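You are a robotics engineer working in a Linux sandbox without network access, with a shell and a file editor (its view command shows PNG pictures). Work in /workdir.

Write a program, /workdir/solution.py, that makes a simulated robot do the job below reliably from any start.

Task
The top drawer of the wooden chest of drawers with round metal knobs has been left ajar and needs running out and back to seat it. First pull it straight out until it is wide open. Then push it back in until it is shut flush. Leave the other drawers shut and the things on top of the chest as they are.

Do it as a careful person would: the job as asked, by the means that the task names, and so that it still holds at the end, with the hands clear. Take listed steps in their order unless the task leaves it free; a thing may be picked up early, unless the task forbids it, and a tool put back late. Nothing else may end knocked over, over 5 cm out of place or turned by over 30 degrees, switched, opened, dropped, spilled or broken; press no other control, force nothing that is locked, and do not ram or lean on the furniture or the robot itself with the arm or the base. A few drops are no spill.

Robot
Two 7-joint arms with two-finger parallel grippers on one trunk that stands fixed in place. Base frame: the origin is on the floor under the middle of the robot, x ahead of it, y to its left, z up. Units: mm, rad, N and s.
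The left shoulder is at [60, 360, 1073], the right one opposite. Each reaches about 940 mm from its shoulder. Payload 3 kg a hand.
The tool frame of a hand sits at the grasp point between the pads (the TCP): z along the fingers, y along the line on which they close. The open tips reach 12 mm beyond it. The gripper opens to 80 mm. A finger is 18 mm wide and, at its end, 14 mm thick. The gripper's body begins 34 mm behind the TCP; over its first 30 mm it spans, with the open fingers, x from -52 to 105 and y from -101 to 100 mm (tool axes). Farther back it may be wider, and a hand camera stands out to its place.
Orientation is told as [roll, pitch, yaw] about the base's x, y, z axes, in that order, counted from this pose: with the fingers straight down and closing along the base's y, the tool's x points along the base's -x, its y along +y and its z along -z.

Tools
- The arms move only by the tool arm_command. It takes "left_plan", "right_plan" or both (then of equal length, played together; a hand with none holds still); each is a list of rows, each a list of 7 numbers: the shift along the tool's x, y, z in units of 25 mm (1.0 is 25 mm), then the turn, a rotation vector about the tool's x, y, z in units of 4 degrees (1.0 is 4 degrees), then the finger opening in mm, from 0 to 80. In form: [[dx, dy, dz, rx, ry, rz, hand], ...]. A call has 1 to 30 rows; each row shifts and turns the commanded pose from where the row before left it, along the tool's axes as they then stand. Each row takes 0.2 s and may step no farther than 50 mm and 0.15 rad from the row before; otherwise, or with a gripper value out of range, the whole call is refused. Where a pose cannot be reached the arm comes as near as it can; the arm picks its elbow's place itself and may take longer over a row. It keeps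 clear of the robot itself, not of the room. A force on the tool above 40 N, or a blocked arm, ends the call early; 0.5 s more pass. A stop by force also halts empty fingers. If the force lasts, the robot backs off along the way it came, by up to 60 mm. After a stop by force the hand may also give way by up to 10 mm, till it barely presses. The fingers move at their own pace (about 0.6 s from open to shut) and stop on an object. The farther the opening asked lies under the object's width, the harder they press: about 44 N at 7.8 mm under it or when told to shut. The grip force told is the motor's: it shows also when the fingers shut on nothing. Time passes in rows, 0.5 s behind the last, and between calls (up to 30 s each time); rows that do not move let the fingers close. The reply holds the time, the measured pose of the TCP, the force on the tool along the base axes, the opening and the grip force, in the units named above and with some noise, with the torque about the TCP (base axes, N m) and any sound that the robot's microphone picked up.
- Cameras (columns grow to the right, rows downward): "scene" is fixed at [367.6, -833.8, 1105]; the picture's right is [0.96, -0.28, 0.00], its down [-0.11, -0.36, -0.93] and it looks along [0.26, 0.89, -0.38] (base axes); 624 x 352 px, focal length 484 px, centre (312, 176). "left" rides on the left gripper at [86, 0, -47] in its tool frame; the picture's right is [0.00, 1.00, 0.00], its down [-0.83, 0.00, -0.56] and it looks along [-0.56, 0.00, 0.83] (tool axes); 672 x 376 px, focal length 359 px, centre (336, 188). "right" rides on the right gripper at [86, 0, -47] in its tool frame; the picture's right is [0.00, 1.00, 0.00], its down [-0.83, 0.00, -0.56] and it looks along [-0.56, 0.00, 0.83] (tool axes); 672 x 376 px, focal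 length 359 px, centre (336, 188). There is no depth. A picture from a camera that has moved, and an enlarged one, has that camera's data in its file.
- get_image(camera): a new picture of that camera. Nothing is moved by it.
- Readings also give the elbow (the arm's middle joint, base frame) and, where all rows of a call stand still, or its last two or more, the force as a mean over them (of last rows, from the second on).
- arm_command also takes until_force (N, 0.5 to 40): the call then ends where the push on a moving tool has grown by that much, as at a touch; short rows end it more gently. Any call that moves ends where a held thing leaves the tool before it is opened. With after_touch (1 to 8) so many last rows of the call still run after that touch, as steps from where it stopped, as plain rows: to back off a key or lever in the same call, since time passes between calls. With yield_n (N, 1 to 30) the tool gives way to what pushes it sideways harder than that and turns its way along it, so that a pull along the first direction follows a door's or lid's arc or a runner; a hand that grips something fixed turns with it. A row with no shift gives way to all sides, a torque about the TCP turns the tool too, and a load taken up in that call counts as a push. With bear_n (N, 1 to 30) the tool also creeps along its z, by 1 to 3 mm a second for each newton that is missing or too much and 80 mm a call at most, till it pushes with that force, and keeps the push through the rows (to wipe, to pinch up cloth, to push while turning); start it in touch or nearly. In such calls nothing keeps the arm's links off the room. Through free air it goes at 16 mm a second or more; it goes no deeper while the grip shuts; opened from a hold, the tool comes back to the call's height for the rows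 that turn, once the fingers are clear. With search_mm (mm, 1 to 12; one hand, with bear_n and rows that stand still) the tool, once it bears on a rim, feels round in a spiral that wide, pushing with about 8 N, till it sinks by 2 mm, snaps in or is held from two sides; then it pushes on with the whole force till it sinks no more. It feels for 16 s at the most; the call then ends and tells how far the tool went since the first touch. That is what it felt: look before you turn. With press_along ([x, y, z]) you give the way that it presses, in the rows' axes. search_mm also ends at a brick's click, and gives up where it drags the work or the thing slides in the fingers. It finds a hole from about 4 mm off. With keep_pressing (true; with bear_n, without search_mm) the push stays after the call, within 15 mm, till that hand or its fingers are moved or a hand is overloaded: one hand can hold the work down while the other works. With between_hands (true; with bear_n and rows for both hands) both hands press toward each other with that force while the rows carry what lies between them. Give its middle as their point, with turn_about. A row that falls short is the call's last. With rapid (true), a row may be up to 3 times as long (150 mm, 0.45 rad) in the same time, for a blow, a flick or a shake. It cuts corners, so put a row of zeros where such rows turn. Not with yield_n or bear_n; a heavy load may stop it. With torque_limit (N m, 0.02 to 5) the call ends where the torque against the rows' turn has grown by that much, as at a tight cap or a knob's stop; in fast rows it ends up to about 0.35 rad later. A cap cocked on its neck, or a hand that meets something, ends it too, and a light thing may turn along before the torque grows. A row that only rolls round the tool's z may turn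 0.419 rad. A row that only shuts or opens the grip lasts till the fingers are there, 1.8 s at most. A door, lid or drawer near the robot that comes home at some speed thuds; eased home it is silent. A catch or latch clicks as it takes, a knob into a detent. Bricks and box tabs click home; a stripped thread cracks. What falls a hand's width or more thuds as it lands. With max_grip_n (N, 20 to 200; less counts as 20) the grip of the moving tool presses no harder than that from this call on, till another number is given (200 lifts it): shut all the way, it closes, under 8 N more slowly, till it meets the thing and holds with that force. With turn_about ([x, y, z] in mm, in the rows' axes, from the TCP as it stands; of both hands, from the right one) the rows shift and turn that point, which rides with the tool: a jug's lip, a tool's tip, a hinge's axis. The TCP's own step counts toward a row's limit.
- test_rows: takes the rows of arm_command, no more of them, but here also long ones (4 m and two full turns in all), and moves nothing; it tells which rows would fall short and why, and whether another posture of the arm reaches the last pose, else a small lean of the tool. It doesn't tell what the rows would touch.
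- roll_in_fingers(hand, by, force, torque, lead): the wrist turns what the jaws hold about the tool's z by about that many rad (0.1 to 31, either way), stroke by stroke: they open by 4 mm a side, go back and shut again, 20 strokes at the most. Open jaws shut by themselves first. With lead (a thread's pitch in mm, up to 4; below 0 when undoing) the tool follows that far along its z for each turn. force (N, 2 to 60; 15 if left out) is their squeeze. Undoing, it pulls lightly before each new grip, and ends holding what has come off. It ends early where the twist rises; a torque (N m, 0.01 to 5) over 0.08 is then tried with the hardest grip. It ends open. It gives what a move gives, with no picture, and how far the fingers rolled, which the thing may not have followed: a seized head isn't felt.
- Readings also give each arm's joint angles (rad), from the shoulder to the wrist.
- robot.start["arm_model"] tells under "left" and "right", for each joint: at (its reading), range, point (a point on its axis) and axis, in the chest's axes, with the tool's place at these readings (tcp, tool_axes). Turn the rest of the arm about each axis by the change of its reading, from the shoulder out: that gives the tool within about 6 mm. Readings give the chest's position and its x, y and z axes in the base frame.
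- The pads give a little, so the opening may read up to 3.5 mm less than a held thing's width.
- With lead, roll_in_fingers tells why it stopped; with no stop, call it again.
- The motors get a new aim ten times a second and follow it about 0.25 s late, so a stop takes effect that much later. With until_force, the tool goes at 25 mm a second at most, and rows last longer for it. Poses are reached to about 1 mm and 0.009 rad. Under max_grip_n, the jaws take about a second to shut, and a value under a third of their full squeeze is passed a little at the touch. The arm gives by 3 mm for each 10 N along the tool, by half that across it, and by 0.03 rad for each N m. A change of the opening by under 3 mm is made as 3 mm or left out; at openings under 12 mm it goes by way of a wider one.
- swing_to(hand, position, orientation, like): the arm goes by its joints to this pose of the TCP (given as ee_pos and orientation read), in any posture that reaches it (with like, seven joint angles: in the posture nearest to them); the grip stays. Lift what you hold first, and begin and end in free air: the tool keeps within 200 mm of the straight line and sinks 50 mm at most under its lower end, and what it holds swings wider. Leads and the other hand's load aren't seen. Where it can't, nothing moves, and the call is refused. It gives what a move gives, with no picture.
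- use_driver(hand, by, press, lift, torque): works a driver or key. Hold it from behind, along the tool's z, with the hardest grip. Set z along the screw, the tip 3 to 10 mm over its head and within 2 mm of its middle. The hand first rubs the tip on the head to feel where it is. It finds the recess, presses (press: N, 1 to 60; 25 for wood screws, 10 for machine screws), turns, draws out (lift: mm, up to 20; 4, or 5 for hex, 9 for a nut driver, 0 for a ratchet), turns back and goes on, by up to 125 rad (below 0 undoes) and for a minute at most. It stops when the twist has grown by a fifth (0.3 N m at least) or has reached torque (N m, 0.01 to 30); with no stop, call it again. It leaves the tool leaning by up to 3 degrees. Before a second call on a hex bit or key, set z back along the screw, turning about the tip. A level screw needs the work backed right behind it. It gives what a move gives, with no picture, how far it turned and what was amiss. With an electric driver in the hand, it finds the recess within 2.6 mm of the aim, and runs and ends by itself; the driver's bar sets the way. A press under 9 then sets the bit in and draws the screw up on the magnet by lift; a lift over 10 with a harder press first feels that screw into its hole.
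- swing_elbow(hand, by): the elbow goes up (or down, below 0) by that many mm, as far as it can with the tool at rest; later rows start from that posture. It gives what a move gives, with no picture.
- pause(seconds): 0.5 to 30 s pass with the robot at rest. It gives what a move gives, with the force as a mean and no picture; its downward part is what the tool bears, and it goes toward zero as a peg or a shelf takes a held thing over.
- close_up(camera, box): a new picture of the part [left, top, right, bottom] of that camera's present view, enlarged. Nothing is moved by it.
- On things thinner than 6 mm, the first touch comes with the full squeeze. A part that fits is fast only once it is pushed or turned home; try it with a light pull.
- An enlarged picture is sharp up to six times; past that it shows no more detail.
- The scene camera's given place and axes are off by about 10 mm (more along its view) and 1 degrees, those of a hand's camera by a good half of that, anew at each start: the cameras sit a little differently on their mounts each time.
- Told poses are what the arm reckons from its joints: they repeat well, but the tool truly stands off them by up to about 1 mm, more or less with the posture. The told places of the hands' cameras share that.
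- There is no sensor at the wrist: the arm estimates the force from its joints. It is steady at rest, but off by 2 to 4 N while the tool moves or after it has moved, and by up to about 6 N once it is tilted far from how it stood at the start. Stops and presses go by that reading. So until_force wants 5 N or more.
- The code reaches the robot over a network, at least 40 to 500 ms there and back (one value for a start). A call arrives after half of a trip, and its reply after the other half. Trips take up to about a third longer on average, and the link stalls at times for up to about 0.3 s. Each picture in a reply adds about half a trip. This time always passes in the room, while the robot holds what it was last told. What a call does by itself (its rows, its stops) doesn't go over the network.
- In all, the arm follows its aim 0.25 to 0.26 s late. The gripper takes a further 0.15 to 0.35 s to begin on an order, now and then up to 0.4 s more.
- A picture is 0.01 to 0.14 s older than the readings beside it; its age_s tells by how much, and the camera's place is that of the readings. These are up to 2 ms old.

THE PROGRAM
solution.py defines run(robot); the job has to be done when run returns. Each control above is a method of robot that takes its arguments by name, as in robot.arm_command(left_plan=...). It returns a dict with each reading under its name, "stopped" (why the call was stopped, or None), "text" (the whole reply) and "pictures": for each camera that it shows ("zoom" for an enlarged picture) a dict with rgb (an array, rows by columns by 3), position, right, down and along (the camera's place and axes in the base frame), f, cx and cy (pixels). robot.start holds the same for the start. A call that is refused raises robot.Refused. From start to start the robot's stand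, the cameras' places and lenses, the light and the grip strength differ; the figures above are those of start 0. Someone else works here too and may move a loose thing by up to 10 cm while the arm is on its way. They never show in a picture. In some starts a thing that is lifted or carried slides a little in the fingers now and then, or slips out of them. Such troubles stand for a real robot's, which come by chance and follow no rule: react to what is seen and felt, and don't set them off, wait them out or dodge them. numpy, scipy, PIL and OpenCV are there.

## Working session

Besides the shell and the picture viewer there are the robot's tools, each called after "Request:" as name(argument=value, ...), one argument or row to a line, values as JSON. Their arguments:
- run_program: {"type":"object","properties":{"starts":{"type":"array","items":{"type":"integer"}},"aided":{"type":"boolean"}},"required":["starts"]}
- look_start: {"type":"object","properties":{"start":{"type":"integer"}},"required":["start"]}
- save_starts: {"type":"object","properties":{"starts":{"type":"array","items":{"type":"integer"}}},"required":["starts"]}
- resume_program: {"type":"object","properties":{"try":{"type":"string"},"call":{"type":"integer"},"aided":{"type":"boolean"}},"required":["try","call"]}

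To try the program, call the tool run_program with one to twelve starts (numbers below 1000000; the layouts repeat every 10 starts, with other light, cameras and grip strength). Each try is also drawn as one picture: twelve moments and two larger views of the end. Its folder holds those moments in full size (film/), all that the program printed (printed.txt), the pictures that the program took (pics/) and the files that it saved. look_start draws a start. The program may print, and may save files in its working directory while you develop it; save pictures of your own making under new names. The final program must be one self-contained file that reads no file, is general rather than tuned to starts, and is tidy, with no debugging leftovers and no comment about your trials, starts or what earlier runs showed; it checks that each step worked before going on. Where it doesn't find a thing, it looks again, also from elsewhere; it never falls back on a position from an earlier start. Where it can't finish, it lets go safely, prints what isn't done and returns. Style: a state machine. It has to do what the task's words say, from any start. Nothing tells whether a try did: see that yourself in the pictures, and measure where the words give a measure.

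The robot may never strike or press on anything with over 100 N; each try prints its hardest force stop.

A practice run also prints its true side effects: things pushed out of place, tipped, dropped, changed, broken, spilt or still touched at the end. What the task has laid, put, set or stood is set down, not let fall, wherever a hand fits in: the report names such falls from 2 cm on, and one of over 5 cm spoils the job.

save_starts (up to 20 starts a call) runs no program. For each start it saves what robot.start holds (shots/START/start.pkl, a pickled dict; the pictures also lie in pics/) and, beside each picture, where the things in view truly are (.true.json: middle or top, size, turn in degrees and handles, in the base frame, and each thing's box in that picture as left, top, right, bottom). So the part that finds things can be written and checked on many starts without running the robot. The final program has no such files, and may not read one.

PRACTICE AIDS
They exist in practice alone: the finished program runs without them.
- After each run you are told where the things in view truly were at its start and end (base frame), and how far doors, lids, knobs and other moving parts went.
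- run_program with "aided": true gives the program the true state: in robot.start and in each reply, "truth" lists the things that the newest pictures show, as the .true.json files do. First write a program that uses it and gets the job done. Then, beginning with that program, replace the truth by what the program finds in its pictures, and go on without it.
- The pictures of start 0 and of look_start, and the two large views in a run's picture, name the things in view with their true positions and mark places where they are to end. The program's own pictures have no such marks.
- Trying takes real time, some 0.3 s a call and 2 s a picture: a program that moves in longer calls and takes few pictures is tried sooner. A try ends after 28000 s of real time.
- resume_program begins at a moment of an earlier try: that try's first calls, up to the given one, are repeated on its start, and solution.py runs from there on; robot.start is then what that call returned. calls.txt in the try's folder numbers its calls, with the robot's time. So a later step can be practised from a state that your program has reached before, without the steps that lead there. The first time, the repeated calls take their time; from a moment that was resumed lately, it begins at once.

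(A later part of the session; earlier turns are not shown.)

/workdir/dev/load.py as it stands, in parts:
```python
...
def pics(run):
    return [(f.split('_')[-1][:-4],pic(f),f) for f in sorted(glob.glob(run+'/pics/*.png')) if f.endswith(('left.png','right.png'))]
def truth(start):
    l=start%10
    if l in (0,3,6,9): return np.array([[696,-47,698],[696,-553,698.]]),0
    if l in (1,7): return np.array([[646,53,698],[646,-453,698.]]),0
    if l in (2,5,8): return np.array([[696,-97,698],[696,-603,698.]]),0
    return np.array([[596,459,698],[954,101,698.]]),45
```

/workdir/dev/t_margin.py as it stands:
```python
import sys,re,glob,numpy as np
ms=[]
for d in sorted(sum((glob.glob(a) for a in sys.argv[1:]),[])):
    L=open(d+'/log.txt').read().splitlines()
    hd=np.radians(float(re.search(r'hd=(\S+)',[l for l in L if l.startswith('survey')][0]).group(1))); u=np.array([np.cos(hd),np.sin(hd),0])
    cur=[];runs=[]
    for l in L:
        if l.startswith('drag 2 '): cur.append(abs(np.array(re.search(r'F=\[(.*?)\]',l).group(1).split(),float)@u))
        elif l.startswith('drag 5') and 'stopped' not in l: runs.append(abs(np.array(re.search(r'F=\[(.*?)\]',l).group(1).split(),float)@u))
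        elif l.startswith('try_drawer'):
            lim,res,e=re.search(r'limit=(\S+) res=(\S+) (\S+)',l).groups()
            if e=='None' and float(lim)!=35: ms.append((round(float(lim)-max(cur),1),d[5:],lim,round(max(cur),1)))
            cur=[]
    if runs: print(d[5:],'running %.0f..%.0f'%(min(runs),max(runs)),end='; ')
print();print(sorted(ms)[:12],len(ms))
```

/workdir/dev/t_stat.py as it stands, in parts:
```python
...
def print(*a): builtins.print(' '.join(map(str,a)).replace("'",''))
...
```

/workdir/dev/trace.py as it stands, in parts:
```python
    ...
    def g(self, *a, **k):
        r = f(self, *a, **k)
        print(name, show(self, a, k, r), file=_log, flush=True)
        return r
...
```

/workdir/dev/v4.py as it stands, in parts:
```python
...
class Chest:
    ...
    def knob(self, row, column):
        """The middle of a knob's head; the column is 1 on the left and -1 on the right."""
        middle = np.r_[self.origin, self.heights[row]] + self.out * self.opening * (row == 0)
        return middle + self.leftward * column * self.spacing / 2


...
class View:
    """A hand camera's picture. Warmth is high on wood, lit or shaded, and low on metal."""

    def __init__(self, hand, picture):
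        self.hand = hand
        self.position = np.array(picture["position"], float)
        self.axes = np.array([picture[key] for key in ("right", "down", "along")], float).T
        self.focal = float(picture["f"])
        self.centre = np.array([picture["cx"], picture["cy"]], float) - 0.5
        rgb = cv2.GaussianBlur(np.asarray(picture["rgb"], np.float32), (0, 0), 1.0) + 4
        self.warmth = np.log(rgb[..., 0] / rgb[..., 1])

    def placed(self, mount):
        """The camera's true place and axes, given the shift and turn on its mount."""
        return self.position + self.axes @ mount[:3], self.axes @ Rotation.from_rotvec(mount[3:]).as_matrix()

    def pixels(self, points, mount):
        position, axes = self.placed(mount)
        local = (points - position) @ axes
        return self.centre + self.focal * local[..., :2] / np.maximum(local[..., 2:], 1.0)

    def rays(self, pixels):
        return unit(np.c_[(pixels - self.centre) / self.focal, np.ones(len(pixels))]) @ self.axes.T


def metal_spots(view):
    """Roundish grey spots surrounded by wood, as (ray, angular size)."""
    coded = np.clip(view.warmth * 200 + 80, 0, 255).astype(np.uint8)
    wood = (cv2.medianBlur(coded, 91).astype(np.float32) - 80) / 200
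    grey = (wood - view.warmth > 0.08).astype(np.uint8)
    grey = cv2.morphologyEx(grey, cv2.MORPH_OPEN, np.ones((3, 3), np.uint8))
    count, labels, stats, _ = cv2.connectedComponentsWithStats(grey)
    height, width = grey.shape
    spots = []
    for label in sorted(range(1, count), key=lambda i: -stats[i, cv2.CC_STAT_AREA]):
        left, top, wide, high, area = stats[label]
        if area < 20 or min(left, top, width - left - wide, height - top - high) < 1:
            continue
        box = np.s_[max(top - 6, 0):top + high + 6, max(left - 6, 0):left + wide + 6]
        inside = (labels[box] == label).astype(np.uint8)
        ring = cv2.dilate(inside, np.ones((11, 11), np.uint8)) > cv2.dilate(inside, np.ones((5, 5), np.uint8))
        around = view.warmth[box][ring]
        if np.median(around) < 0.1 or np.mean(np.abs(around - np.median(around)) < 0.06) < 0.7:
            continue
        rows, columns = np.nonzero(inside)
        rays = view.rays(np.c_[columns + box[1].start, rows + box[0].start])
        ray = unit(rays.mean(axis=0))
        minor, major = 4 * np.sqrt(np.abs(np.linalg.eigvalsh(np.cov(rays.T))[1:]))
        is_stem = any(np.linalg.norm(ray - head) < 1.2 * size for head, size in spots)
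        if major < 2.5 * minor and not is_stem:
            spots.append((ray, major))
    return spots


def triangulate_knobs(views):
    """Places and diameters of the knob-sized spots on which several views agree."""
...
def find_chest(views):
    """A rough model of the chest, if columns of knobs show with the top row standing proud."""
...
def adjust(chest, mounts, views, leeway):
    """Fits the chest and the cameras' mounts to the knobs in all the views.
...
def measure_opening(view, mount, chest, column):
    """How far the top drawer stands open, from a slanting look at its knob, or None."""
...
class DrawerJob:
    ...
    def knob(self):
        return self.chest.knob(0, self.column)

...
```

Request:
run_program(
  starts=[76,75,85,86,88,89,90,92,93,95,101,114],
)

```text
start 76: the program ran to its end; ended at 145 s after 85 calls; force stops 0; side effects: none; picture: runs/032_start76/film.png
truly, at the start (base frame, mm): top chest drawer middle [867.0, -300.0, 679.0], slid to 50.0 (shut 0.0, open 343.0); kitchen scale middle [928.0, 80.0, 809.0], turned -90.0 degrees; microfibre cloth middle [915.0, -467.0, 803.0], its own corners [[782.0, -340.0, 803.0], [787.0, -590.0, 803.0], [1039.0, -588.0, 803.0], [1035.0, -339.0, 804.0]], 100% lying open
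truly, at the end (base frame, mm): top chest drawer middle [917.0, -300.0, 679.0], slid to 0.0 (shut 0.0, open 343.0); kitchen scale tare button middle [842.0, 25.0, 819.0], slid to -0.0 (shut 0.0, open 2.0); index card middle [858.0, -150.0, 800.0], turned -90.0 degrees; kitchen scale middle [928.0, 80.0, 809.0], turned -90.0 degrees; tape measure middle [977.0, -50.0, 686.0], turned 20.0 degrees
truly, parts that move: top chest drawer slides from 0 (shut) to 343 (open) mm: 50 at the start, -0 to 343 on the way, 0 at the end; kitchen scale tare button slides from 0 (shut) to 2 (open) mm: -0 at the start, -0 to -0 on the way, -0 at the end; second chest drawer slides from 0 (shut) to 343 (open) mm: 0 at the start, 0 to 0 on the way, 0 at the end; dial turns from 0 (shut) to 355 (open) degrees: 0 at the start, 0 to 0 on the way, 0 at the end
The top drawer was pulled out to its end stop, about 344 mm.
It is shut, +1.0 mm from the plane of the other drawers as measured.

start 75: the program ran to its end; ended at 148 s after 88 calls; force stops 0; side effects: none; picture: runs/032_start75/film.png
truly, at the start (base frame, mm): top chest drawer middle [867.0, -350.0, 679.0], slid to 50.0 (shut 0.0, open 343.0); index card middle [858.0, -200.0, 800.0], turned -90.0 degrees; kitchen scale tare button middle [842.0, -25.0, 819.0], slid to -0.0 (shut 0.0, open 2.0); kitchen scale middle [928.0, 30.0, 809.0], turned -90.0 degrees; microfibre cloth middle [915.0, -517.0, 803.0], its own corners [[782.0, -390.0, 803.0], [787.0, -640.0, 803.0], [1039.0, -638.0, 803.0], [1035.0, -389.0, 804.0]], 100% lying open
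truly, at the end (base frame, mm): top chest drawer middle [917.0, -350.0, 679.0], slid to 0.0 (shut 0.0, open 343.0); kitchen scale tare button middle [842.0, -25.0, 819.0], slid to -0.0 (shut 0.0, open 2.0); index card middle [858.0, -200.0, 800.0], turned -90.0 degrees; kitchen scale middle [928.0, 30.0, 809.0], turned -90.0 degrees; tape measure middle [977.0, -100.0, 686.0], turned 20.0 degrees
truly, parts that move: top chest drawer slides from 0 (shut) to 343 (open) mm: 50 at the start, -0 to 343 on the way, 0 at the end; kitchen scale tare button slides from 0 (shut) to 2 (open) mm: -0 at the start, -0 to -0 on the way, -0 at the end; second chest drawer slides from 0 (shut) to 343 (open) mm: 0 at the start, 0 to 0 on the way, 0 at the end
The top drawer was pulled out to its end stop, about 344 mm.
It is shut, +0.6 mm from the plane of the other drawers as measured.

start 85: the program ran to its end; ended at 138 s after 75 calls; force stops 0; side effects: none; picture: runs/032_start85/film.png
truly, at the start (base frame, mm): top chest drawer middle [867.0, -350.0, 679.0], slid to 50.0 (shut 0.0, open 343.0); kitchen scale middle [928.0, 30.0, 809.0], turned -90.0 degrees; index card middle [858.0, -200.0, 800.0], turned -90.0 degrees; microfibre cloth middle [915.0, -517.0, 803.0], its own corners [[782.0, -390.0, 803.0], [787.0, -640.0, 803.0], [1039.0, -638.0, 803.0], [1035.0, -389.0, 804.0]], 100% lying open; tape measure middle [927.0, -100.0, 686.0], turned 20.0 degrees
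truly, at the end (base frame, mm): top chest drawer middle [917.0, -350.0, 679.0], slid to 0.0 (shut 0.0, open 343.0); kitchen scale tare button middle [842.0, -25.0, 819.0], slid to -0.0 (shut 0.0, open 2.0); index card middle [858.0, -200.0, 800.0], turned -90.0 degrees; kitchen scale middle [928.0, 30.0, 809.0], turned -90.0 degrees; tape measure middle [977.0, -100.0, 686.0], turned 20.0 degrees
truly, parts that move: top chest drawer slides from 0 (shut) to 343 (open) mm: 50 at the start, 0 to 343 on the way, 0 at the end; kitchen scale tare button slides from 0 (shut) to 2 (open) mm: -0 at the start, -0 to -0 on the way, -0 at the end; second chest drawer slides from 0 (shut) to 343 (open) mm: 0 at the start, 0 to 0 on the way, 0 at the end
The top drawer was pulled out to its end stop, about 343 mm.
It is shut, -0.5 mm from the plane of the other drawers as measured.

start 86: the program ran to its end; ended at 135 s after 79 calls; force stops 0; side effects: none; picture: runs/032_start86/film.png
truly, at the start (base frame, mm): top chest drawer middle [867.0, -300.0, 679.0], slid to 50.0 (shut 0.0, open 343.0); kitchen scale tare button middle [842.0, 25.0, 819.0], slid to -0.0 (shut 0.0, open 2.0); kitchen scale middle [928.0, 80.0, 809.0], turned -90.0 degrees; index card middle [858.0, -150.0, 800.0], turned -90.0 degrees; microfibre cloth middle [915.0, -467.0, 803.0], its own corners [[782.0, -340.0, 803.0], [787.0, -590.0, 803.0], [1039.0, -588.0, 803.0], [1035.0, -339.0, 804.0]], 100% lying open
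truly, at the end (base frame, mm): top chest drawer middle [917.0, -300.0, 679.0], slid to 0.0 (shut 0.0, open 343.0); kitchen scale tare button middle [842.0, 25.0, 819.0], slid to -0.0 (shut 0.0, open 2.0); index card middle [858.0, -150.0, 800.0], turned -90.0 degrees; kitchen scale middle [928.0, 80.0, 809.0], turned -90.0 degrees; tape measure middle [977.0, -50.0, 686.0], turned 20.0 degrees
truly, parts that move: top chest drawer slides from 0 (shut) to 343 (open) mm: 50 at the start, -0 to 343 on the way, 0 at the end; kitchen scale tare button slides from 0 (shut) to 2 (open) mm: -0 at the start, -0 to -0 on the way, -0 at the end; second chest drawer slides from 0 (shut) to 343 (open) mm: 0 at the start, 0 to 0 on the way, 0 at the end
The top drawer was pulled out to its end stop, about 344 mm.
It is shut, +1.0 mm from the plane of the other drawers as measured.

start 88: the program crashed; ended at 16 s after 15 calls; force stops 0; side effects: none; picture: runs/032_start88/film.png
truly, at the start (base frame, mm): top chest drawer middle [867.0, -350.0, 679.0], slid to 50.0 (shut 0.0, open 343.0); index card middle [858.0, -200.0, 800.0], turned -90.0 degrees; microfibre cloth middle [915.0, -517.0, 803.0], its own corners [[782.0, -390.0, 803.0], [787.0, -640.0, 803.0], [1039.0, -638.0, 803.0], [1035.0, -389.0, 804.0]], 100% lying open
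truly, at the end (base frame, mm): top chest drawer middle [867.0, -350.0, 679.0], slid to 50.0 (shut 0.0, open 343.0)
truly, parts that move: top chest drawer slides from 0 (shut) to 343 (open) mm: 50 at the start, 50 to 50 on the way, 50 at the end; kitchen scale tare button slides from 0 (shut) to 2 (open) mm: -0 at the start, -0 to -0 on the way, -0 at the end
Traceback (most recent call last):
  File "solution.py", line 718, in run
    DrawerJob(robot).run()
    ~~~~~~~~~~~~~~~~~~~~^^
  File "solution.py", line 470, in run
    state = steps[state]()
  File "solution.py", line 727, in g
    print(name, show(self, a, k, r), file=_log, flush=True)
                ~~~~^^^^^^^^^^^^^^^
  File "solution.py", line 738, in <lambda>
    _wrap(DrawerJob, _n, lambda s, a, k, r: f"-> {r.name} t={s.arms.reading['time_s']} knob={s.chest.knob(0, s.column or 1)} hd={np.degrees(s.chest.heading):.2f} open={s.chest.opening:.1f} d={s.chest.diameter:.1f} {s.hand} {s.column} rest={s.force_at_rest} grip={s.arms.reading.get(str(s.hand)+'_gripper_force')} q={s.arms.reading.get(str(s.hand)+'_joint angles')}")
                                                                                             ^^^^^^^^^^^^
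AttributeError: 'NoneType' object has no attribute 'knob'

start 89: the program ran to its end; ended at 165 s after 77 calls; force stops 1, the hardest at 40 N; side effects: none; picture: runs/032_start89/film.png
truly, at the start (base frame, mm): top chest drawer middle [867.0, -300.0, 679.0], slid to 50.0 (shut 0.0, open 343.0); kitchen scale tare button middle [842.0, 25.0, 819.0], slid to -0.0 (shut 0.0, open 2.0); kitchen scale middle [928.0, 80.0, 809.0], turned -90.0 degrees
truly, at the end (base frame, mm): top chest drawer middle [917.0, -300.0, 679.0], slid to 0.0 (shut 0.0, open 343.0); kitchen scale tare button middle [842.0, 25.0, 819.0], slid to -0.0 (shut 0.0, open 2.0); index card middle [858.0, -150.0, 800.0], turned -90.0 degrees; kitchen scale middle [928.0, 80.0, 809.0], turned -90.0 degrees; tape measure middle [977.0, -50.0, 686.0], turned 20.0 degrees
truly, parts that move: top chest drawer slides from 0 (shut) to 343 (open) mm: 50 at the start, 0 to 343 on the way, 0 at the end; kitchen scale tare button slides from 0 (shut) to 2 (open) mm: -0 at the start, -0 to -0 on the way, -0 at the end; second chest drawer slides from 0 (shut) to 343 (open) mm: 0 at the start, 0 to 0 on the way, 0 at the end
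The top drawer was pulled out to its end stop, about 343 mm.
It is shut, -0.5 mm from the plane of the other drawers as measured.

start 90: the program ran to its end; ended at 151 s after 89 calls; force stops 1, the hardest at 40 N; side effects: none; picture: runs/032_start90/film.png
truly, at the start (base frame, mm): top chest drawer middle [867.0, -300.0, 679.0], slid to 50.0 (shut 0.0, open 343.0); kitchen scale middle [928.0, 80.0, 809.0], turned -90.0 degrees; tape measure middle [927.0, -50.0, 686.0], turned 20.0 degrees; tumbler middle [888.0, -700.0, 846.0], turned 0.0 degrees
truly, at the end (base frame, mm): top chest drawer middle [917.0, -300.0, 679.0], slid to 0.0 (shut 0.0, open 343.0); kitchen scale tare button middle [842.0, 25.0, 819.0], slid to -0.0 (shut 0.0, open 2.0); index card middle [858.0, -150.0, 800.0], turned -90.0 degrees; kitchen scale middle [928.0, 80.0, 809.0], turned -90.0 degrees; tape measure middle [977.0, -50.0, 686.0], turned 20.0 degrees
truly, parts that move: top chest drawer slides from 0 (shut) to 343 (open) mm: 50 at the start, 0 to 343 on the way, 0 at the end; kitchen scale tare button slides from 0 (shut) to 2 (open) mm: -0 at the start, -0 to -0 on the way, -0 at the end; second chest drawer slides from 0 (shut) to 343 (open) mm: 0 at the start, 0 to 0 on the way, 0 at the end; dial turns from 0 (shut) to 355 (open) degrees: 0 at the start, 0 to 0 on the way, 0 at the end
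The knob slipped or the drawer stuck; taking a new hold.
The top drawer was pulled out to its end stop, about 343 mm.
It is shut, -0.4 mm from the plane of the other drawers as measured.

start 92: the program ran to its end; ended at 133 s after 76 calls; force stops 0; side effects: none; picture: runs/032_start92/film.png
truly, at the start (base frame, mm): top chest drawer middle [867.0, -350.0, 679.0], slid to 50.0 (shut 0.0, open 343.0); kitchen scale middle [928.0, 30.0, 809.0], turned -90.0 degrees
truly, at the end (base frame, mm): top chest drawer middle [917.0, -350.0, 679.0], slid to 0.0 (shut 0.0, open 343.0); kitchen scale tare button middle [842.0, -25.0, 819.0], slid to -0.0 (shut 0.0, open 2.0); index card middle [858.0, -200.0, 800.0], turned -90.0 degrees; kitchen scale middle [928.0, 30.0, 809.0], turned -90.0 degrees; tape measure middle [977.0, -100.0, 686.0], turned 20.0 degrees
truly, parts that move: top chest drawer slides from 0 (shut) to 343 (open) mm: 50 at the start, -0 to 343 on the way, 0 at the end; kitchen scale tare button slides from 0 (shut) to 2 (open) mm: -0 at the start, -0 to -0 on the way, -0 at the end; second chest drawer slides from 0 (shut) to 343 (open) mm: 0 at the start, 0 to 0 on the way, 0 at the end; dial turns from 0 (shut) to 355 (open) degrees: 0 at the start, 0 to 0 on the way, 0 at the end
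The top drawer was pulled out to its end stop, about 344 mm.
It is shut, +2.3 mm from the plane of the other drawers as measured.

start 93: the program ran to its end; ended at 148 s after 76 calls; force stops 0; side effects: none; picture: runs/032_start93/film.png
truly, at the start (base frame, mm): top chest drawer middle [867.0, -300.0, 679.0], slid to 50.0 (shut 0.0, open 343.0); tumbler middle [888.0, -700.0, 846.0], turned 0.0 degrees
truly, at the end (base frame, mm): top chest drawer middle [917.0, -300.0, 679.0], slid to 0.0 (shut 0.0, open 343.0); kitchen scale tare button middle [842.0, 25.0, 819.0], slid to -0.0 (shut 0.0, open 2.0); index card middle [858.0, -150.0, 800.0], turned -90.0 degrees; kitchen scale middle [928.0, 80.0, 809.0], turned -90.0 degrees; tape measure middle [977.0, -50.0, 686.0], turned 20.0 degrees
truly, parts that move: top chest drawer slides from 0 (shut) to 343 (open) mm: 50 at the start, 0 to 343 on the way, 0 at the end; kitchen scale tare button slides from 0 (shut) to 2 (open) mm: -0 at the start, -0 to -0 on the way, -0 at the end; second chest drawer slides from 0 (shut) to 343 (open) mm: 0 at the start, 0 to 0 on the way, 0 at the end; dial turns from 0 (shut) to 355 (open) degrees: 0 at the start, 0 to 0 on the way, 0 at the end
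The top drawer was pulled out to its end stop, about 343 mm.
It is shut, -0.5 mm from the plane of the other drawers as measured.

start 95: the program ran to its end; ended at 163 s after 108 calls; force stops 0; side effects: none; picture: runs/032_start95/film.png
truly, at the start (base frame, mm): top chest drawer middle [867.0, -350.0, 679.0], slid to 50.0 (shut 0.0, open 343.0); kitchen scale middle [928.0, 30.0, 809.0], turned -90.0 degrees; index card middle [858.0, -200.0, 800.0], turned -90.0 degrees; microfibre cloth middle [915.0, -517.0, 803.0], its own corners [[782.0, -390.0, 803.0], [787.0, -640.0, 803.0], [1039.0, -638.0, 803.0], [1035.0, -389.0, 804.0]], 100% lying open; tape measure middle [927.0, -100.0, 686.0], turned 20.0 degrees
truly, at the end (base frame, mm): top chest drawer middle [917.0, -350.0, 679.0], slid to 0.0 (shut 0.0, open 343.0); kitchen scale tare button middle [842.0, -25.0, 819.0], slid to -0.0 (shut 0.0, open 2.0); index card middle [858.0, -200.0, 800.0], turned -90.0 degrees; kitchen scale middle [928.0, 30.0, 809.0], turned -90.0 degrees; tape measure middle [977.0, -100.0, 686.0], turned 20.0 degrees
truly, parts that move: top chest drawer slides from 0 (shut) to 343 (open) mm: 50 at the start, 0 to 343 on the way, 0 at the end; kitchen scale tare button slides from 0 (shut) to 2 (open) mm: -0 at the start, -0 to -0 on the way, -0 at the end; second chest drawer slides from 0 (shut) to 343 (open) mm: 0 at the start, 0 to 0 on the way, 0 at the end; dial turns from 0 (shut) to 355 (open) degrees: 0 at the start, 0 to 0 on the way, 0 at the end
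The top drawer was pulled out to its end stop, about 343 mm.
It is shut, +1.2 mm from the plane of the other drawers as measured.

start 101: the program ran to its end; ended at 146 s after 78 calls; force stops 1, the hardest at 40 N; side effects: none; picture: runs/032_start101/film.png
truly, at the start (base frame, mm): top chest drawer middle [817.0, -200.0, 679.0], slid to 50.0 (shut 0.0, open 343.0); index card middle [808.0, -50.0, 800.0], turned -90.0 degrees; microfibre cloth middle [865.0, -367.0, 803.0], its own corners [[732.0, -240.0, 803.0], [737.0, -490.0, 803.0], [989.0, -488.0, 803.0], [985.0, -239.0, 804.0]], 100% lying open; ink pad middle [1018.0, -120.0, 808.0], turned -90.0 degrees; kitchen scale middle [878.0, 180.0, 809.0], turned -90.0 degrees; tape measure middle [877.0, 50.0, 686.0], turned 20.0 degrees; second chest drawer middle [866.0, -200.0, 514.0], slid to 0.0 (shut 0.0, open 343.0); rubber stamp middle [1038.0, 0.0, 839.0], turned -90.0 degrees
truly, at the end (base frame, mm): top chest drawer middle [867.0, -200.0, 679.0], slid to 0.0 (shut 0.0, open 343.0); index card middle [808.0, -50.0, 800.0], turned -90.0 degrees; kitchen scale middle [878.0, 180.0, 809.0], turned -90.0 degrees; tumbler middle [838.0, -600.0, 846.0], turned 0.0 degrees; ink pad middle [1018.0, -120.0, 808.0], turned -90.0 degrees; microfibre cloth middle [865.0, -367.0, 803.0], its own corners [[732.0, -240.0, 803.0], [737.0, -490.0, 803.0], [989.0, -488.0, 803.0], [985.0, -239.0, 804.0]], 100% lying open
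truly, parts that move: top chest drawer slides from 0 (shut) to 343 (open) mm: 50 at the start, 0 to 343 on the way, 0 at the end; second chest drawer slides from 0 (shut) to 343 (open) mm: 0 at the start, 0 to 0 on the way, 0 at the end; kitchen scale tare button slides from 0 (shut) to 2 (open) mm: -0 at the start, -0 to -0 on the way, -0 at the end; dial turns from 0 (shut) to 355 (open) degrees: 0 at the start, 0 to 0 on the way, 0 at the end
The top drawer was pulled out to its end stop, about 344 mm.
It is shut, +1.4 mm from the plane of the other drawers as measured.

start 114: the program ran to its end; ended at 164 s after 102 calls; force stops 1, the hardest at 40 N; side effects: none; picture: runs/032_start114/film.png
truly, at the start (base frame, mm): top chest drawer middle [896.0, 401.0, 679.0], slid to 50.0 (shut 0.0, open 343.0); kitchen scale tare button middle [649.0, 613.0, 819.0], slid to -0.0 (shut 0.0, open 2.0); kitchen scale middle [670.0, 713.0, 809.0], turned -45.0 degrees
truly, at the end (base frame, mm): top chest drawer middle [931.0, 436.0, 679.0], slid to 0.0 (shut 0.0, open 343.0); index card middle [784.0, 500.0, 800.0], turned -45.0 degrees; kitchen scale tare button middle [649.0, 613.0, 819.0], slid to -0.0 (shut 0.0, open 2.0); kitchen scale middle [670.0, 713.0, 809.0], turned -45.0 degrees; ink pad middle [981.0, 599.0, 808.0], turned -45.0 degrees
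truly, parts that move: top chest drawer slides from 0 (shut) to 343 (open) mm: 50 at the start, 0 to 343 on the way, 0 at the end; kitchen scale tare button slides from 0 (shut) to 2 (open) mm: -0 at the start, -0 to -0 on the way, -0 at the end; second chest drawer slides from 0 (shut) to 343 (open) mm: 0 at the start, 0 to 0 on the way, 0 at the end
The top drawer was pulled out to its end stop, about 343 mm.
It is shut, -1.5 mm from the plane of the other drawers as measured.
```

```bash
cd /workdir && python3 dev/t_stat.py 'runs/032_*'; python3 dev/t_margin.py 'runs/032_*' | sed 's/np.float64//g'; grep -h "travel False" runs/032_*/log.txt
```

```text
032_start75 w [34.2, 31.9, 34.2] out [-11.1, -11.5, -12.6] pullw 31.5..31.9 grip 22.1 run 18..18 ends [(31.5, END, 343.8), (26.7, END, 0.6)] clr [39] {F40: 0, chg: 3, blk: 0, body: 0} 
032_start76 w [33.9, 30.4, 32.0, 33.9] out [-10.5, -10.8, -10.6, -11.1] pullw 31.6..32.0 grip 28.1 run 20..20 ends [(29.0, END, 343.9), (31.4, END, 1.0)] clr [38] {F40: 0, chg: 2, blk: 0, body: 0} 
032_start85 w [34.0, 31.4, 34.0] out [-12.1, -11.9, -11.8] pullw 31.4..31.4 grip 34.0 run 13..15 ends [(25.3, END, 342.8), (25.6, END, -0.5)] clr [38] {F40: 0, chg: 2, blk: 0, body: 0} 
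032_start86 w [34.2, 31.5, 34.1] out [-11.0, -11.3, -12.3] pullw 31.4..31.5 grip 21.7 run 17..18 ends [(28.1, END, 343.8), (29.9, END, 1.0)] clr [39] {F40: 0, chg: 2, blk: 0, body: 0} 
032_start88 w [] out [] pullw 0.0..0.0 grip None run 0..0 ends [] clr [] {F40: 0, chg: 0, blk: 0, body: 0} []
032_start89 w [34.1, 32.0, 34.1] out [-10.4, -10.8, -11.1] pullw 31.9..32.0 grip 36.7 run 15..16 ends [(27.2, END, 342.9), (25.9, END, -0.5)] clr [39] {F40: 0, chg: 2, blk: 0, body: 0} 
032_start90 w [34.2, 30.9, 34.2, 31.6, 34.2] out [-9.6, -9.9, -8.4, -8.4, -9.6] pullw 27.0..31.9 grip 23.1 run 16..16 ends [(6.8, KNO, 343.0), (27.4, END, 342.9), (28.9, END, -0.4)] clr [42, 36] {F40: 1, chg: 1, blk: 0, body: 0} [survey, take_stand, sight, grasp, seat_fingers, pull, inspect, grasp, seat_fingers, pull, grasp, push, inspect, withdraw]
032_start92 w [34.0, 31.6, 34.0] out [-12.1, -12.0, -12.0] pullw 31.3..31.6 grip 39.6 run 16..17 ends [(28.0, END, 344.2), (27.9, END, 1.1)] clr [41] {F40: 0, chg: 2, blk: 0, body: 0} 
032_start93 w [34.0, 31.5, 34.0] out [-11.1, -11.1, -11.3] pullw 31.3..31.5 grip 41.8 run 14..17 ends [(28.3, END, 342.6), (25.2, END, -0.5)] clr [40] {F40: 0, chg: 2, blk: 0, body: 0} 
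032_start95 w [34.0, 30.4, 32.0, 34.0] out [-10.9, -11.2, -11.3, -11.5] pullw 31.5..32.0 grip 32.2 run 16..18 ends [(27.6, END, 342.9), (27.8, END, -0.1)] clr [34] {F40: 0, chg: 5, blk: 0, body: 0} 
032_start101 w [34.0, 31.2, 34.0] out [-9.6, -10.0, -9.8] pullw 29.8..31.2 grip 26.9 run 16..18 ends [(30.1, END, 343.6), (28.7, END, 0.2)] clr [45] {F40: 0, chg: 2, blk: 0, body: 0} 
032_start114 w [34.3, 31.9, 34.0] out [-9.5, -9.8, -9.6] pullw 30.0..31.9 grip 30.7 run 15..16 ends [(26.8, END, 343.1), (23.7, END, -0.3)] clr [65] {F40: 1, chg: 4, blk: 0, body: 0} 
032_start101 running 15..18; 032_start114 running 13..17; 032_start75 running 17..19; 032_start76 running 19..21; 032_start85 running 13..17; 032_start86 running 17..20; Traceback (most recent call last):
  File "/workdir/dev/t_margin.py", line 5, in <module>
    hd=np.radians(float(re.search(r'hd=(\S+)',[l for l in L if l.startswith('survey')][0]).group(1))); u=np.array([np.cos(hd),np.sin(hd),0])
                                              ~~~~~~~~~~~~~~~~~~~~~~~~~~~~~~~~~~~~~~~~^^^
IndexError: list index out of range
```

```bash
cd /workdir && ls runs/032_start88/pics; cat dev/load.py; python3 - <<'EOF'
import glob,cv2,numpy as np
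fs=sorted(f for f in glob.glob('/workdir/runs/032_start88/pics/*.png') if 'scene' not in f)
ims=[cv2.resize(cv2.imread(f),(448,251),interpolation=cv2.INTER_AREA) for f in fs]
for im,f in zip(ims,fs): cv2.putText(im,f.split('/')[-1],(4,14),0,0.5,(0,255,255),1)
while len(ims)%4: ims.append(np.zeros_like(ims[0]))
cv2.imwrite('/tmp/m88.png',np.vstack([np.hstack(ims[i:i+4]) for i in range(0,len(ims),4)]))
EOF
```

```text
000_left.json
000_left.png
000_right.json
000_right.png
000_scene.json
000_scene.png
002_left.json
002_left.png
003_right.json
003_right.png
005_left.json
005_left.png
006_right.json
006_right.png
009_left.json
009_left.png
010_right.json
010_right.png
012_left.json
012_left.png
013_right.json
013_right.png
016_left.json
016_left.png
017_right.json
017_right.png
import glob, json, numpy as np
from PIL import Image
np.set_printoptions(precision=2, suppress=True, linewidth=200)
def pic(f):
    d=json.load(open(f[:-4]+'.json')); d['rgb']=np.array(Image.open(f).convert('RGB')); return d
def pics(run):
    return [(f.split('_')[-1][:-4],pic(f),f) for f in sorted(glob.glob(run+'/pics/*.png')) if f.endswith(('left.png','right.png'))]
def truth(start):
    l=start%10
    if l in (0,3,6,9): return np.array([[696,-47,698],[696,-553,698.]]),0
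    if l in (1,7): return np.array([[646,53,698],[646,-453,698.]]),0
    if l in (2,5,8): return np.array([[696,-97,698],[696,-603,698.]]),0
    return np.array([[596,459,698],[954,101,698.]]),45
```

View /tmp/m88.png

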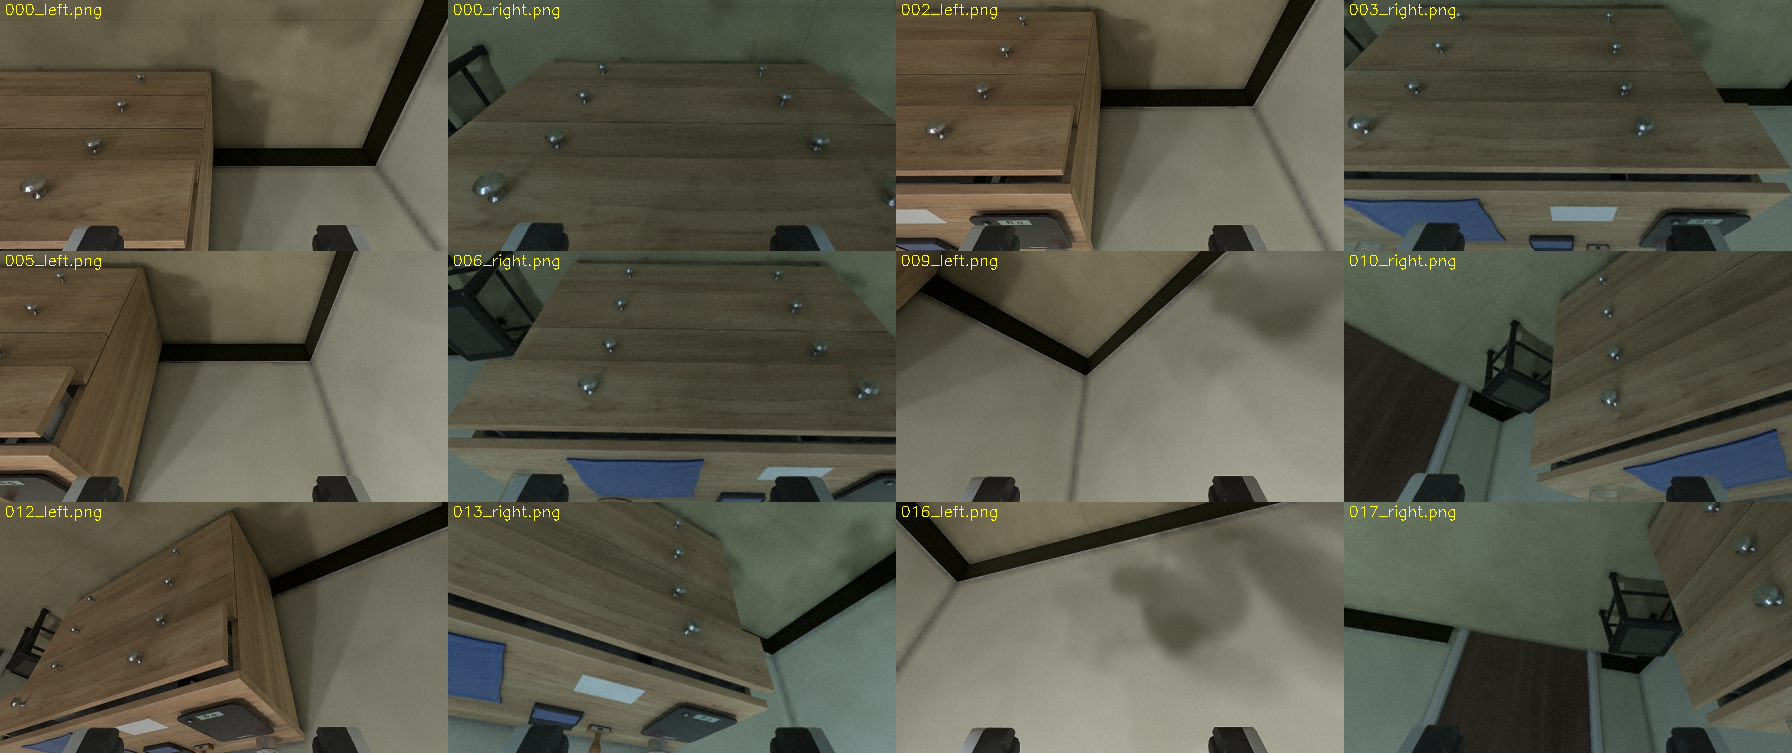

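```bash
cd /workdir && cat > dev/t_cast.py <<'EOF'
import sys; sys.path.insert(0,'dev')
from load import *
import cv2, re
import v4 as S
seen={}
for d in sorted(glob.glob('runs/*_start*')):
    st=int(d.split('start')[1])
    if st in seen: continue
    P=pics(d)
    if len(P)<6: continue
    seen[st]=1
    knobs,hd=truth(st); out=-np.array([np.cos(np.radians(hd)),np.sin(np.radians(hd)),0]); lf=np.cross([0,0,1],-out)
    row=[]
    for hand in ('left','right'):
        W=[];B=[];L=[];K=[]
        for h,p,f in P[:6]:
            if h!=hand: continue
            v=S.View(h,p); rgb=cv2.GaussianBlur(p['rgb'].astype(np.float32),(0,0),1.5)+4
            for k in knobs:
                for s in (-60,60):
                    q=v.pixels(k-out*18+lf*s,np.zeros(6)).round().astype(int)
                    if 0<=q[0]<672 and 0<=q[1]<320: c=rgb[q[1],q[0]]; W.append(np.log(c[0]/c[1])); B.append(np.log(c[1]/c[2])); L.append(c[1])
        row.append((np.median(W),np.median(B),np.median(L)) if W else (np.nan,)*3)
    seen[st]=row
A=np.array([[st,i,*r] for st,row in seen.items() for i,r in enumerate(row) if not np.isnan(r[0])])
print(len(A),'cameras; wood R/G',np.percentile(A[:,2],[0,5,25,50,75,95,100]),'G/B',np.percentile(A[:,3],[0,5,50,95,100]),'G',np.percentile(A[:,4],[0,5,50,95,100]))
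print(A[np.argsort(A[:,2])][:8]); print(A[np.argsort(A[:,4])][:5]);print(A[np.argsort(-A[:,4])][:3])
for h,p,f in pics('runs/032_start88'): print(f[-13:],len(S.metal_spots(S.View(h,p))),end='; ')
EOF
python3 dev/t_cast.py
```

```text
136 cameras; wood R/G [0.   0.14 0.18 0.2  0.22 0.25 0.49] G/B [0.23 0.3  0.37 0.44 0.59] G [ 60.44  69.16  82.14  99.9  109.37]
[[ 88.     1.     0.     0.23  79.05]
 [  7.     1.     0.1    0.29 106.61]
 [104.     1.     0.1    0.27  89.71]
 [ 65.     1.     0.11   0.31  73.31]
 [ 83.     1.     0.11   0.32  83.4 ]
 [ 72.     0.     0.13   0.36  83.64]
 [ 91.     1.     0.14   0.29  74.74]
 [ 77.     0.     0.14   0.33  93.37]]
[[101.     0.     0.23   0.4   60.44]
 [ 83.     0.     0.16   0.36  64.87]
 [ 64.     0.     0.2    0.44  65.32]
 [ 54.     0.     0.23   0.43  66.94]
 [ 82.     0.     0.2    0.37  68.36]]
[[ 84.     1.     0.21   0.37 109.37]
 [ 97.     0.     0.22   0.35 108.6 ]
 [  7.     1.     0.1    0.29 106.61]]
/000_left.png 4; 000_right.png 0; /002_left.png 5; 003_right.png 0; /005_left.png 2; 006_right.png 0; /009_left.png 0; 010_right.png 0; /012_left.png 7; 013_right.png 0; /016_left.png 0; 017_right.png 0; 
```

```bash
cd /workdir && python3 - <<'EOF'
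p='dev/v4.py'
s=open(p).read()
def rep(a,b):
    global s
    assert s.count(a)==1,(a,s.count(a))
    s=s.replace(a,b)
rep("if np.median(around) < 0.1 or np.mean(","if np.mean(")
rep('"""Roundish grey spots surrounded by wood, as (ray, angular size)."""','"""Roundish spots that are greyer than their even surroundings, as (ray, angular size)."""')
rep('''"""A hand camera's picture. Warmth is high on wood, lit or shaded, and low on metal."""''',
    '''"""A hand camera's picture. Warmth is higher on wood, lit or shaded, than on metal, whatever the colour cast."""''')
open(p,'w').write(s)
EOF
cat > dev/t_replay.py <<'EOF'
import sys,time; sys.path.insert(0,'dev')
from load import *
import cv2, importlib
from multiprocessing import Pool
S=importlib.import_module(sys.argv[1]); mode=sys.argv[2]
cv2.setNumThreads(1)
def spoil(p,g):
    if g is None: return p
    gain,sat,blur,noise,rng=g
    x=p['rgb'].astype(np.float32)
    m=x.mean(2,keepdims=True); x=(m+(x-m)*sat)*gain
    if blur>0.2: x=cv2.GaussianBlur(x,(0,0),blur)
    x=x+rng.normal(0,noise,x.shape)
    return dict(p,rgb=np.clip(x,0,255).astype(np.uint8))
def one(d):
    st=int(d.split('start')[1]); P=pics(d); rng=np.random.default_rng(st+1000*int(sys.argv[3]) if len(sys.argv)>3 else st)
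    G={h:None if mode=='plain' else (np.exp(rng.normal(0,0.12,3)+rng.uniform(-0.5,0.3)),rng.uniform(0.8,1.1),rng.uniform(0,1.2),rng.uniform(0,3),rng) for h in ('left','right')}
    V=[S.View(h,spoil(p,G[h])) for h,p,f in P]
    knobs,hd=truth(st); t=time.time()
    mounts={h:np.zeros(6) for h in ('left','right')}
    n=6; ok=False
    chest=S.find_chest(V[:n])
    if chest is None: return st,'NO CHEST',[len(S.metal_spots(v)) for v in V[:6]]
    chest,mounts,_=S.adjust(chest,mounts,V[:n],30); chest,mounts,si=S.adjust(chest,mounts,V[:n],12)
    top=sum(r==0 for _,r,_ in si)
    if top<3 or len(si)<8: return st,'FEW',top,len(si)
    e0=np.linalg.norm(chest.knob(0,1)-knobs[0])
    if len(V)!=12 or st==88: return st,'survey',round(e0,1),top,len(si),round(time.time()-t,1)
    close=[];cnt=0
    for v in V[7:11]:
        close.append(v); chest,mounts,si2=S.adjust(chest,mounts,V[:7]+close,12)
    cnt=sum((v,0,1) in si2 for v in close)
    e=chest.knob(0,1)-knobs[0]; op=chest.opening
    chest.opening=0.0; m=S.measure_opening(V[11],mounts[V[11].hand],chest,1)
    return st,'full',round(e0,1),top,len(si),cnt,float(round(e@chest.out,1)),float(round(e@chest.leftward,1)),float(round(e[2],1)),None if m is None else float(round(m,1))
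if __name__=='__main__':
    runs={}
    for d in sorted(glob.glob('runs/0[123]*_start*')):
        n=len(glob.glob(d+'/pics/*left.png')+glob.glob(d+'/pics/*right.png')); st=int(d.split('start')[1]); r=int(d[5:8])
        if r in (22,27,28,29,30) or r<13 or n<6: continue
        if st not in runs or n==12: runs[st]=d
    with Pool(2) as pool: R=pool.map(one,list(runs.values()))
    F=[r for r in R if r[1]=='full']; Sv=[r for r in R if r[1] in('full','survey')]
    print(len(R),'runs; bad:',[r for r in R if r[1] not in ('full','survey')])
    print('survey err max',max(r[2] for r in Sv),'min top',min(r[3] for r in Sv),'min sightings',min(r[4] for r in Sv),[r for r in R if r[1]=='survey'])
    A=np.array([[np.nan if x is None else x for x in r[5:]] for r in F]); print('close count<4:',[(r[0],r[5]) for r in F if r[5]<4]); print('out,left,z,flush: min',np.nanmin(A,0)[1:],'max',np.nanmax(A,0)[1:],'sd',np.nanstd(A,0)[1:],'none',[r[0] for r in F if r[-1] is None])
EOF
export OMP_NUM_THREADS=1 OPENBLAS_NUM_THREADS=1; time python3 dev/t_replay.py v4 plain | sed 's/np.float64//g'; python3 dev/t_replay.py v4 spoil | sed 's/np.float64//g'
```

```text
53 runs; bad: []
survey err max 8.3 min top 4 min sightings 21 [(41, 'survey', (5.6), 6, 21, 0.6), (50, 'survey', (3.4), 7, 33, 0.9), (51, 'survey', (5.4), 6, 26, 0.8), (52, 'survey', (3.5), 7, 31, 0.9), (53, 'survey', (1.9), 4, 26, 0.7), (55, 'survey', (3.8), 8, 33, 0.9), (58, 'survey', (4.5), 6, 31, 0.8), (59, 'survey', (2.2), 6, 30, 0.8), (21, 'survey', (3.3), 4, 21, 0.6), (68, 'survey', (6.2), 5, 29, 0.7), (71, 'survey', (3.5), 6, 24, 0.6), (88, 'survey', (0.9), 7, 32, 0.9), (90, 'survey', (2.4), 5, 28, 0.9)]
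close count<4: []
out,left,z,flush: min [-0.5 -2.1 -1.  -1.5] max [3.1 2.4 1.4 2.8] sd [0.94 1.03 0.52 1.1 ] none [42]
53 runs; bad: [(54, 'FEW', 0, 18)]
survey err max 8.8 min top 4 min sightings 21 [(41, 'survey', (5.4), 6, 21, 0.6), (50, 'survey', (3.7), 7, 30, 0.9), (51, 'survey', (5.1), 6, 26, 0.8), (52, 'survey', (4.5), 7, 28, 0.9), (53, 'survey', (0.7), 4, 21, 0.7), (55, 'survey', (3.6), 8, 32, 0.9), (58, 'survey', (3.9), 6, 25, 0.8), (59, 'survey', (3.3), 6, 30, 0.9), (21, 'survey', (3.2), 4, 21, 0.6), (68, 'survey', (7.3), 5, 29, 0.8), (71, 'survey', (3.5), 6, 24, 0.6), (88, 'survey', (1.1), 7, 32, 0.9), (90, 'survey', (2.4), 5, 28, 0.9)]
close count<4: []
out,left,z,flush: min [-0.2 -2.  -0.7 -2.2] max [3.3 2.2 2.1 2.2] sd [0.9  1.07 0.53 1.02] none [42]
real	1m9.276s
user	2m9.914s
sys	0m0.527s
```

```bash
cd /workdir && cat > dev/t_one.py <<'EOF'
import sys; sys.path.insert(0,'dev')
st=int(sys.argv[1]); seed=int(sys.argv[2]); sys.argv=['x','v4','spoil']
from t_replay import *
runs={}
for d in sorted(glob.glob('runs/0[123]*_start%d'%st)):
    n=len(glob.glob(d+'/pics/*left.png')+glob.glob(d+'/pics/*right.png')); r=int(d[5:8])
    if r in (22,27,28,29,30) or r<13 or n<6: continue
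    if st not in runs or n==12: runs[st]=d
P=pics(runs[st]); rng=np.random.default_rng(st+1000*seed)
G={h:(np.exp(rng.normal(0,0.12,3)+rng.uniform(-0.5,0.3)),rng.uniform(0.8,1.1),rng.uniform(0,1.2),rng.uniform(0,3),rng) for h in ('left','right')}
print({h:(g[0],np.round(g[1:4],2)) for h,g in G.items()})
Q=[spoil(p,G[h]) for h,p,f in P]; V=[S.View(h,q) for (h,p,f),q in zip(P,Q)][:6]
K=S.triangulate_knobs(V)
for k,dm in K: print(k,round(dm))
print(S.find_chest(V))
ims=[]
for v,q in zip(V,Q):
    im=q['rgb'][...,::-1].copy()
    for ray,size in S.metal_spots(v):
        c=v.pixels(v.position+ray*500,np.zeros(6)); cv2.circle(im,tuple(int(x) for x in c),int(size*v.focal/2)+3,(0,255,255),1)
    for k,dm in K:
        c=v.pixels(k,np.zeros(6)); cv2.drawMarker(im,tuple(int(np.clip(x,-99,999)) for x in c),(0,0,255),0,8)
    ims.append(im)
cv2.imwrite('/tmp/one.png',np.vstack([np.hstack(ims[i:i+2]) for i in (0,2,4)]))
EOF
export OMP_NUM_THREADS=1 OPENBLAS_NUM_THREADS=1; python3 dev/t_one.py 54 0; for s in 1 2 3; do python3 dev/t_replay.py v4 spoil $s | sed 's/np.float64//g' | cut -c1-200; done
```

```text
{'left': (array([0.86, 0.94, 1.12]), array([0.83, 0.55, 2.  ])), 'right': (array([0.89, 1.01, 0.85]), array([1.01, 0.17, 0.52]))}
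[985.55 131.15 537.96] 33
[950.03  97.23 699.53] 30
[986.59 131.08 364.37] 32
[1000.21  140.44  162.87] 38
[590.86 452.56 704.82] 32
[628.21 488.29 542.57] 31
[639.12 514.64 757.59] 19
[624.34 486.98 375.93] 25
Chest(origin=array([806.88, 309.72]), heading=np.float64(0.7856757522788211), spacing=np.float64(505.23205449169524), opening=np.float64(24.813378226629766), heights=array([757.59, 542.57, 375.93, 162.87]), diameter=np.float64(31.453343902776947))
53 runs; bad: []
survey err max 9.1 min top 4 min sightings 20 [(41, 'survey', (5.3), 6, 21, 0.7), (50, 'survey', (3.0), 7, 32, 1.0), (51, 'survey', (5.8), 6, 26, 0.8), (52, 'survey', (1.5), 7, 30, 0.9), (53, 'survey'
close count<4: []
out,left,z,flush: min [-0.3 -1.8 -1.3 -2.8] max [3.4 2.2 1.6 2.5] sd [0.99 1.02 0.61 1.27] none [42]
53 runs; bad: []
survey err max 707.8 min top 4 min sightings 20 [(41, 'survey', (5.3), 6, 25, 0.9), (50, 'survey', (3.3), 7, 31, 0.9), (51, 'survey', (4.7), 6, 26, 0.9), (52, 'survey', (4.0), 7, 27, 1.0), (53, 'surve
close count<4: [(78, 0)]
out,left,z,flush: min [-1.1 -2.  -0.9 -1.5] max [  3.5 708.6   1.4   2.5] sd [  1.   110.59   0.58   1.13] none [42, 78]
53 runs; bad: []
survey err max 9.8 min top 4 min sightings 20 [(41, 'survey', (5.5), 6, 21, 0.7), (50, 'survey', (3.4), 7, 30, 0.9), (51, 'survey', (6.1), 6, 26, 0.9), (52, 'survey', (2.7), 7, 31, 1.0), (53, 'survey'
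close count<4: []
out,left,z,flush: min [-0.3 -2.1 -1.  -3. ] max [3.  2.2 1.6 2.5] sd [0.98 1.04 0.58 1.17] none [42]
```

View /tmp/one.png

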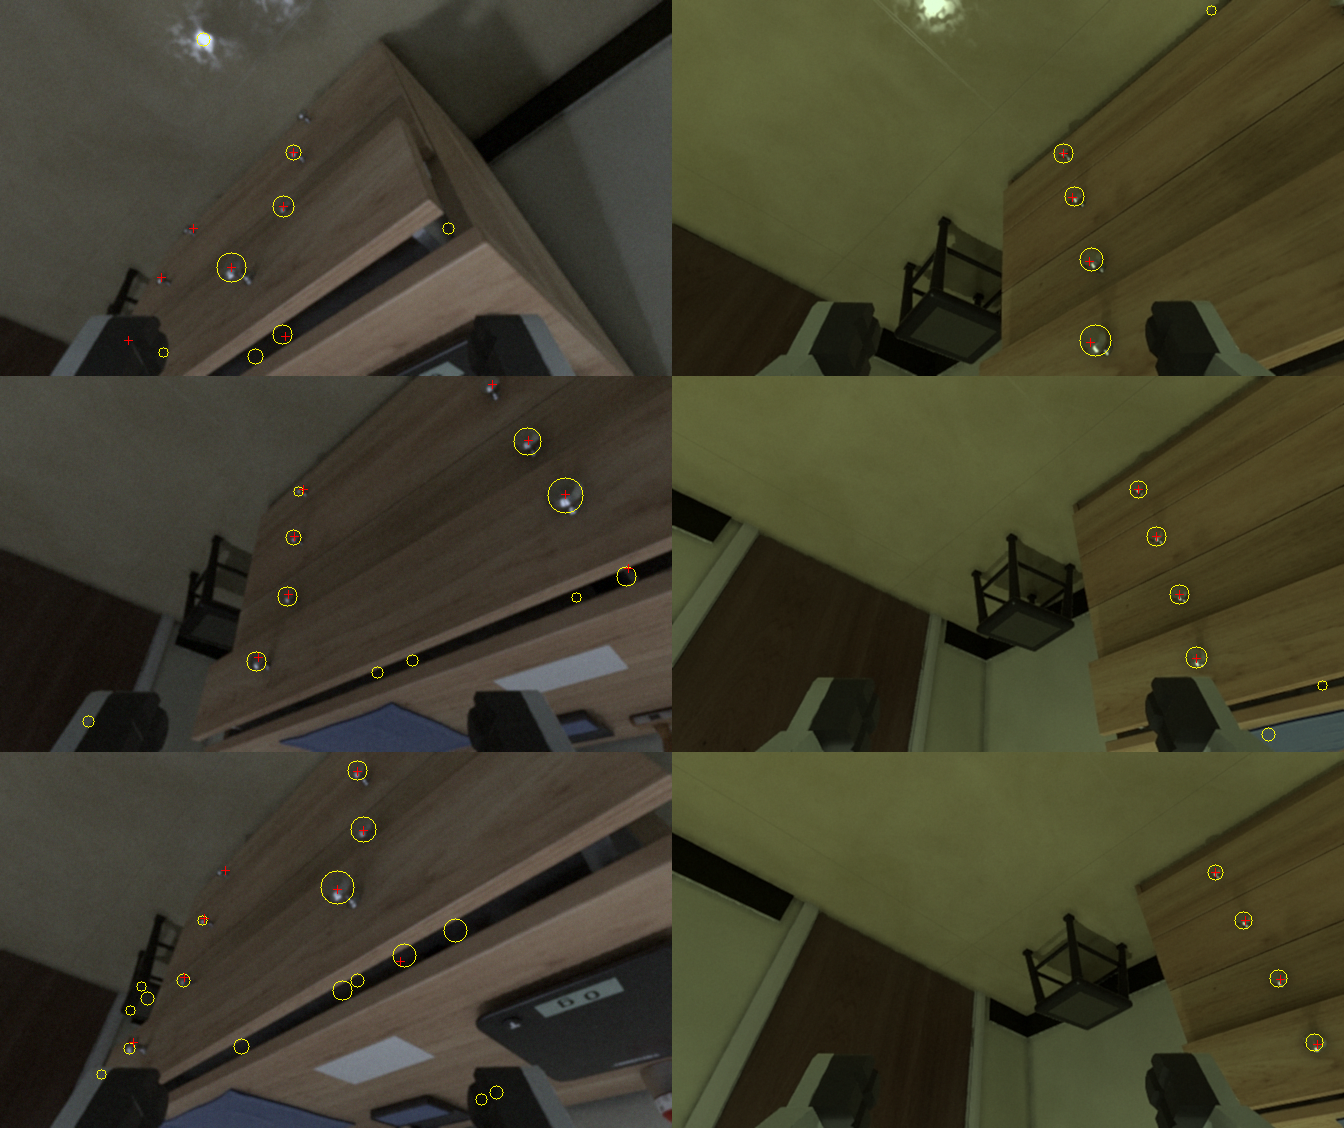

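```bash
cd /workdir && export OMP_NUM_THREADS=1 OPENBLAS_NUM_THREADS=1; python3 dev/t_one.py 78 2
```

```text
{'left': (array([1.79, 1.23, 1.4 ]), array([0.83, 0.1 , 0.99])), 'right': (array([0.89, 0.83, 0.85]), array([0.89, 0.3 , 1.21]))}
[744.7  -98.52 357.98] 30
[743.4  -99.08 173.03] 24
[744.94 -97.69 533.4 ] 30
[697.05 -97.98 696.8 ] 34
[ 745.24 -603.47  532.55] 30
[ 746.3  -604.79  353.04] 29
[ 743.22 -602.3   171.95] 22
[ 697.15 -603.98  695.98] 32
[ 771.83 -121.3   760.83] 28
[1135.38  511.33  169.69] 34
[878.42 517.57 444.85] 23
Chest(origin=array([939.39, 206.13]), heading=np.float64(-0.5708459977471664), spacing=np.float64(725.4311633511337), opening=np.float64(39.86480306604752), heights=array([696.8 , 533.4 , 357.98, 173.03]), diameter=np.float64(29.833939406678446))
```

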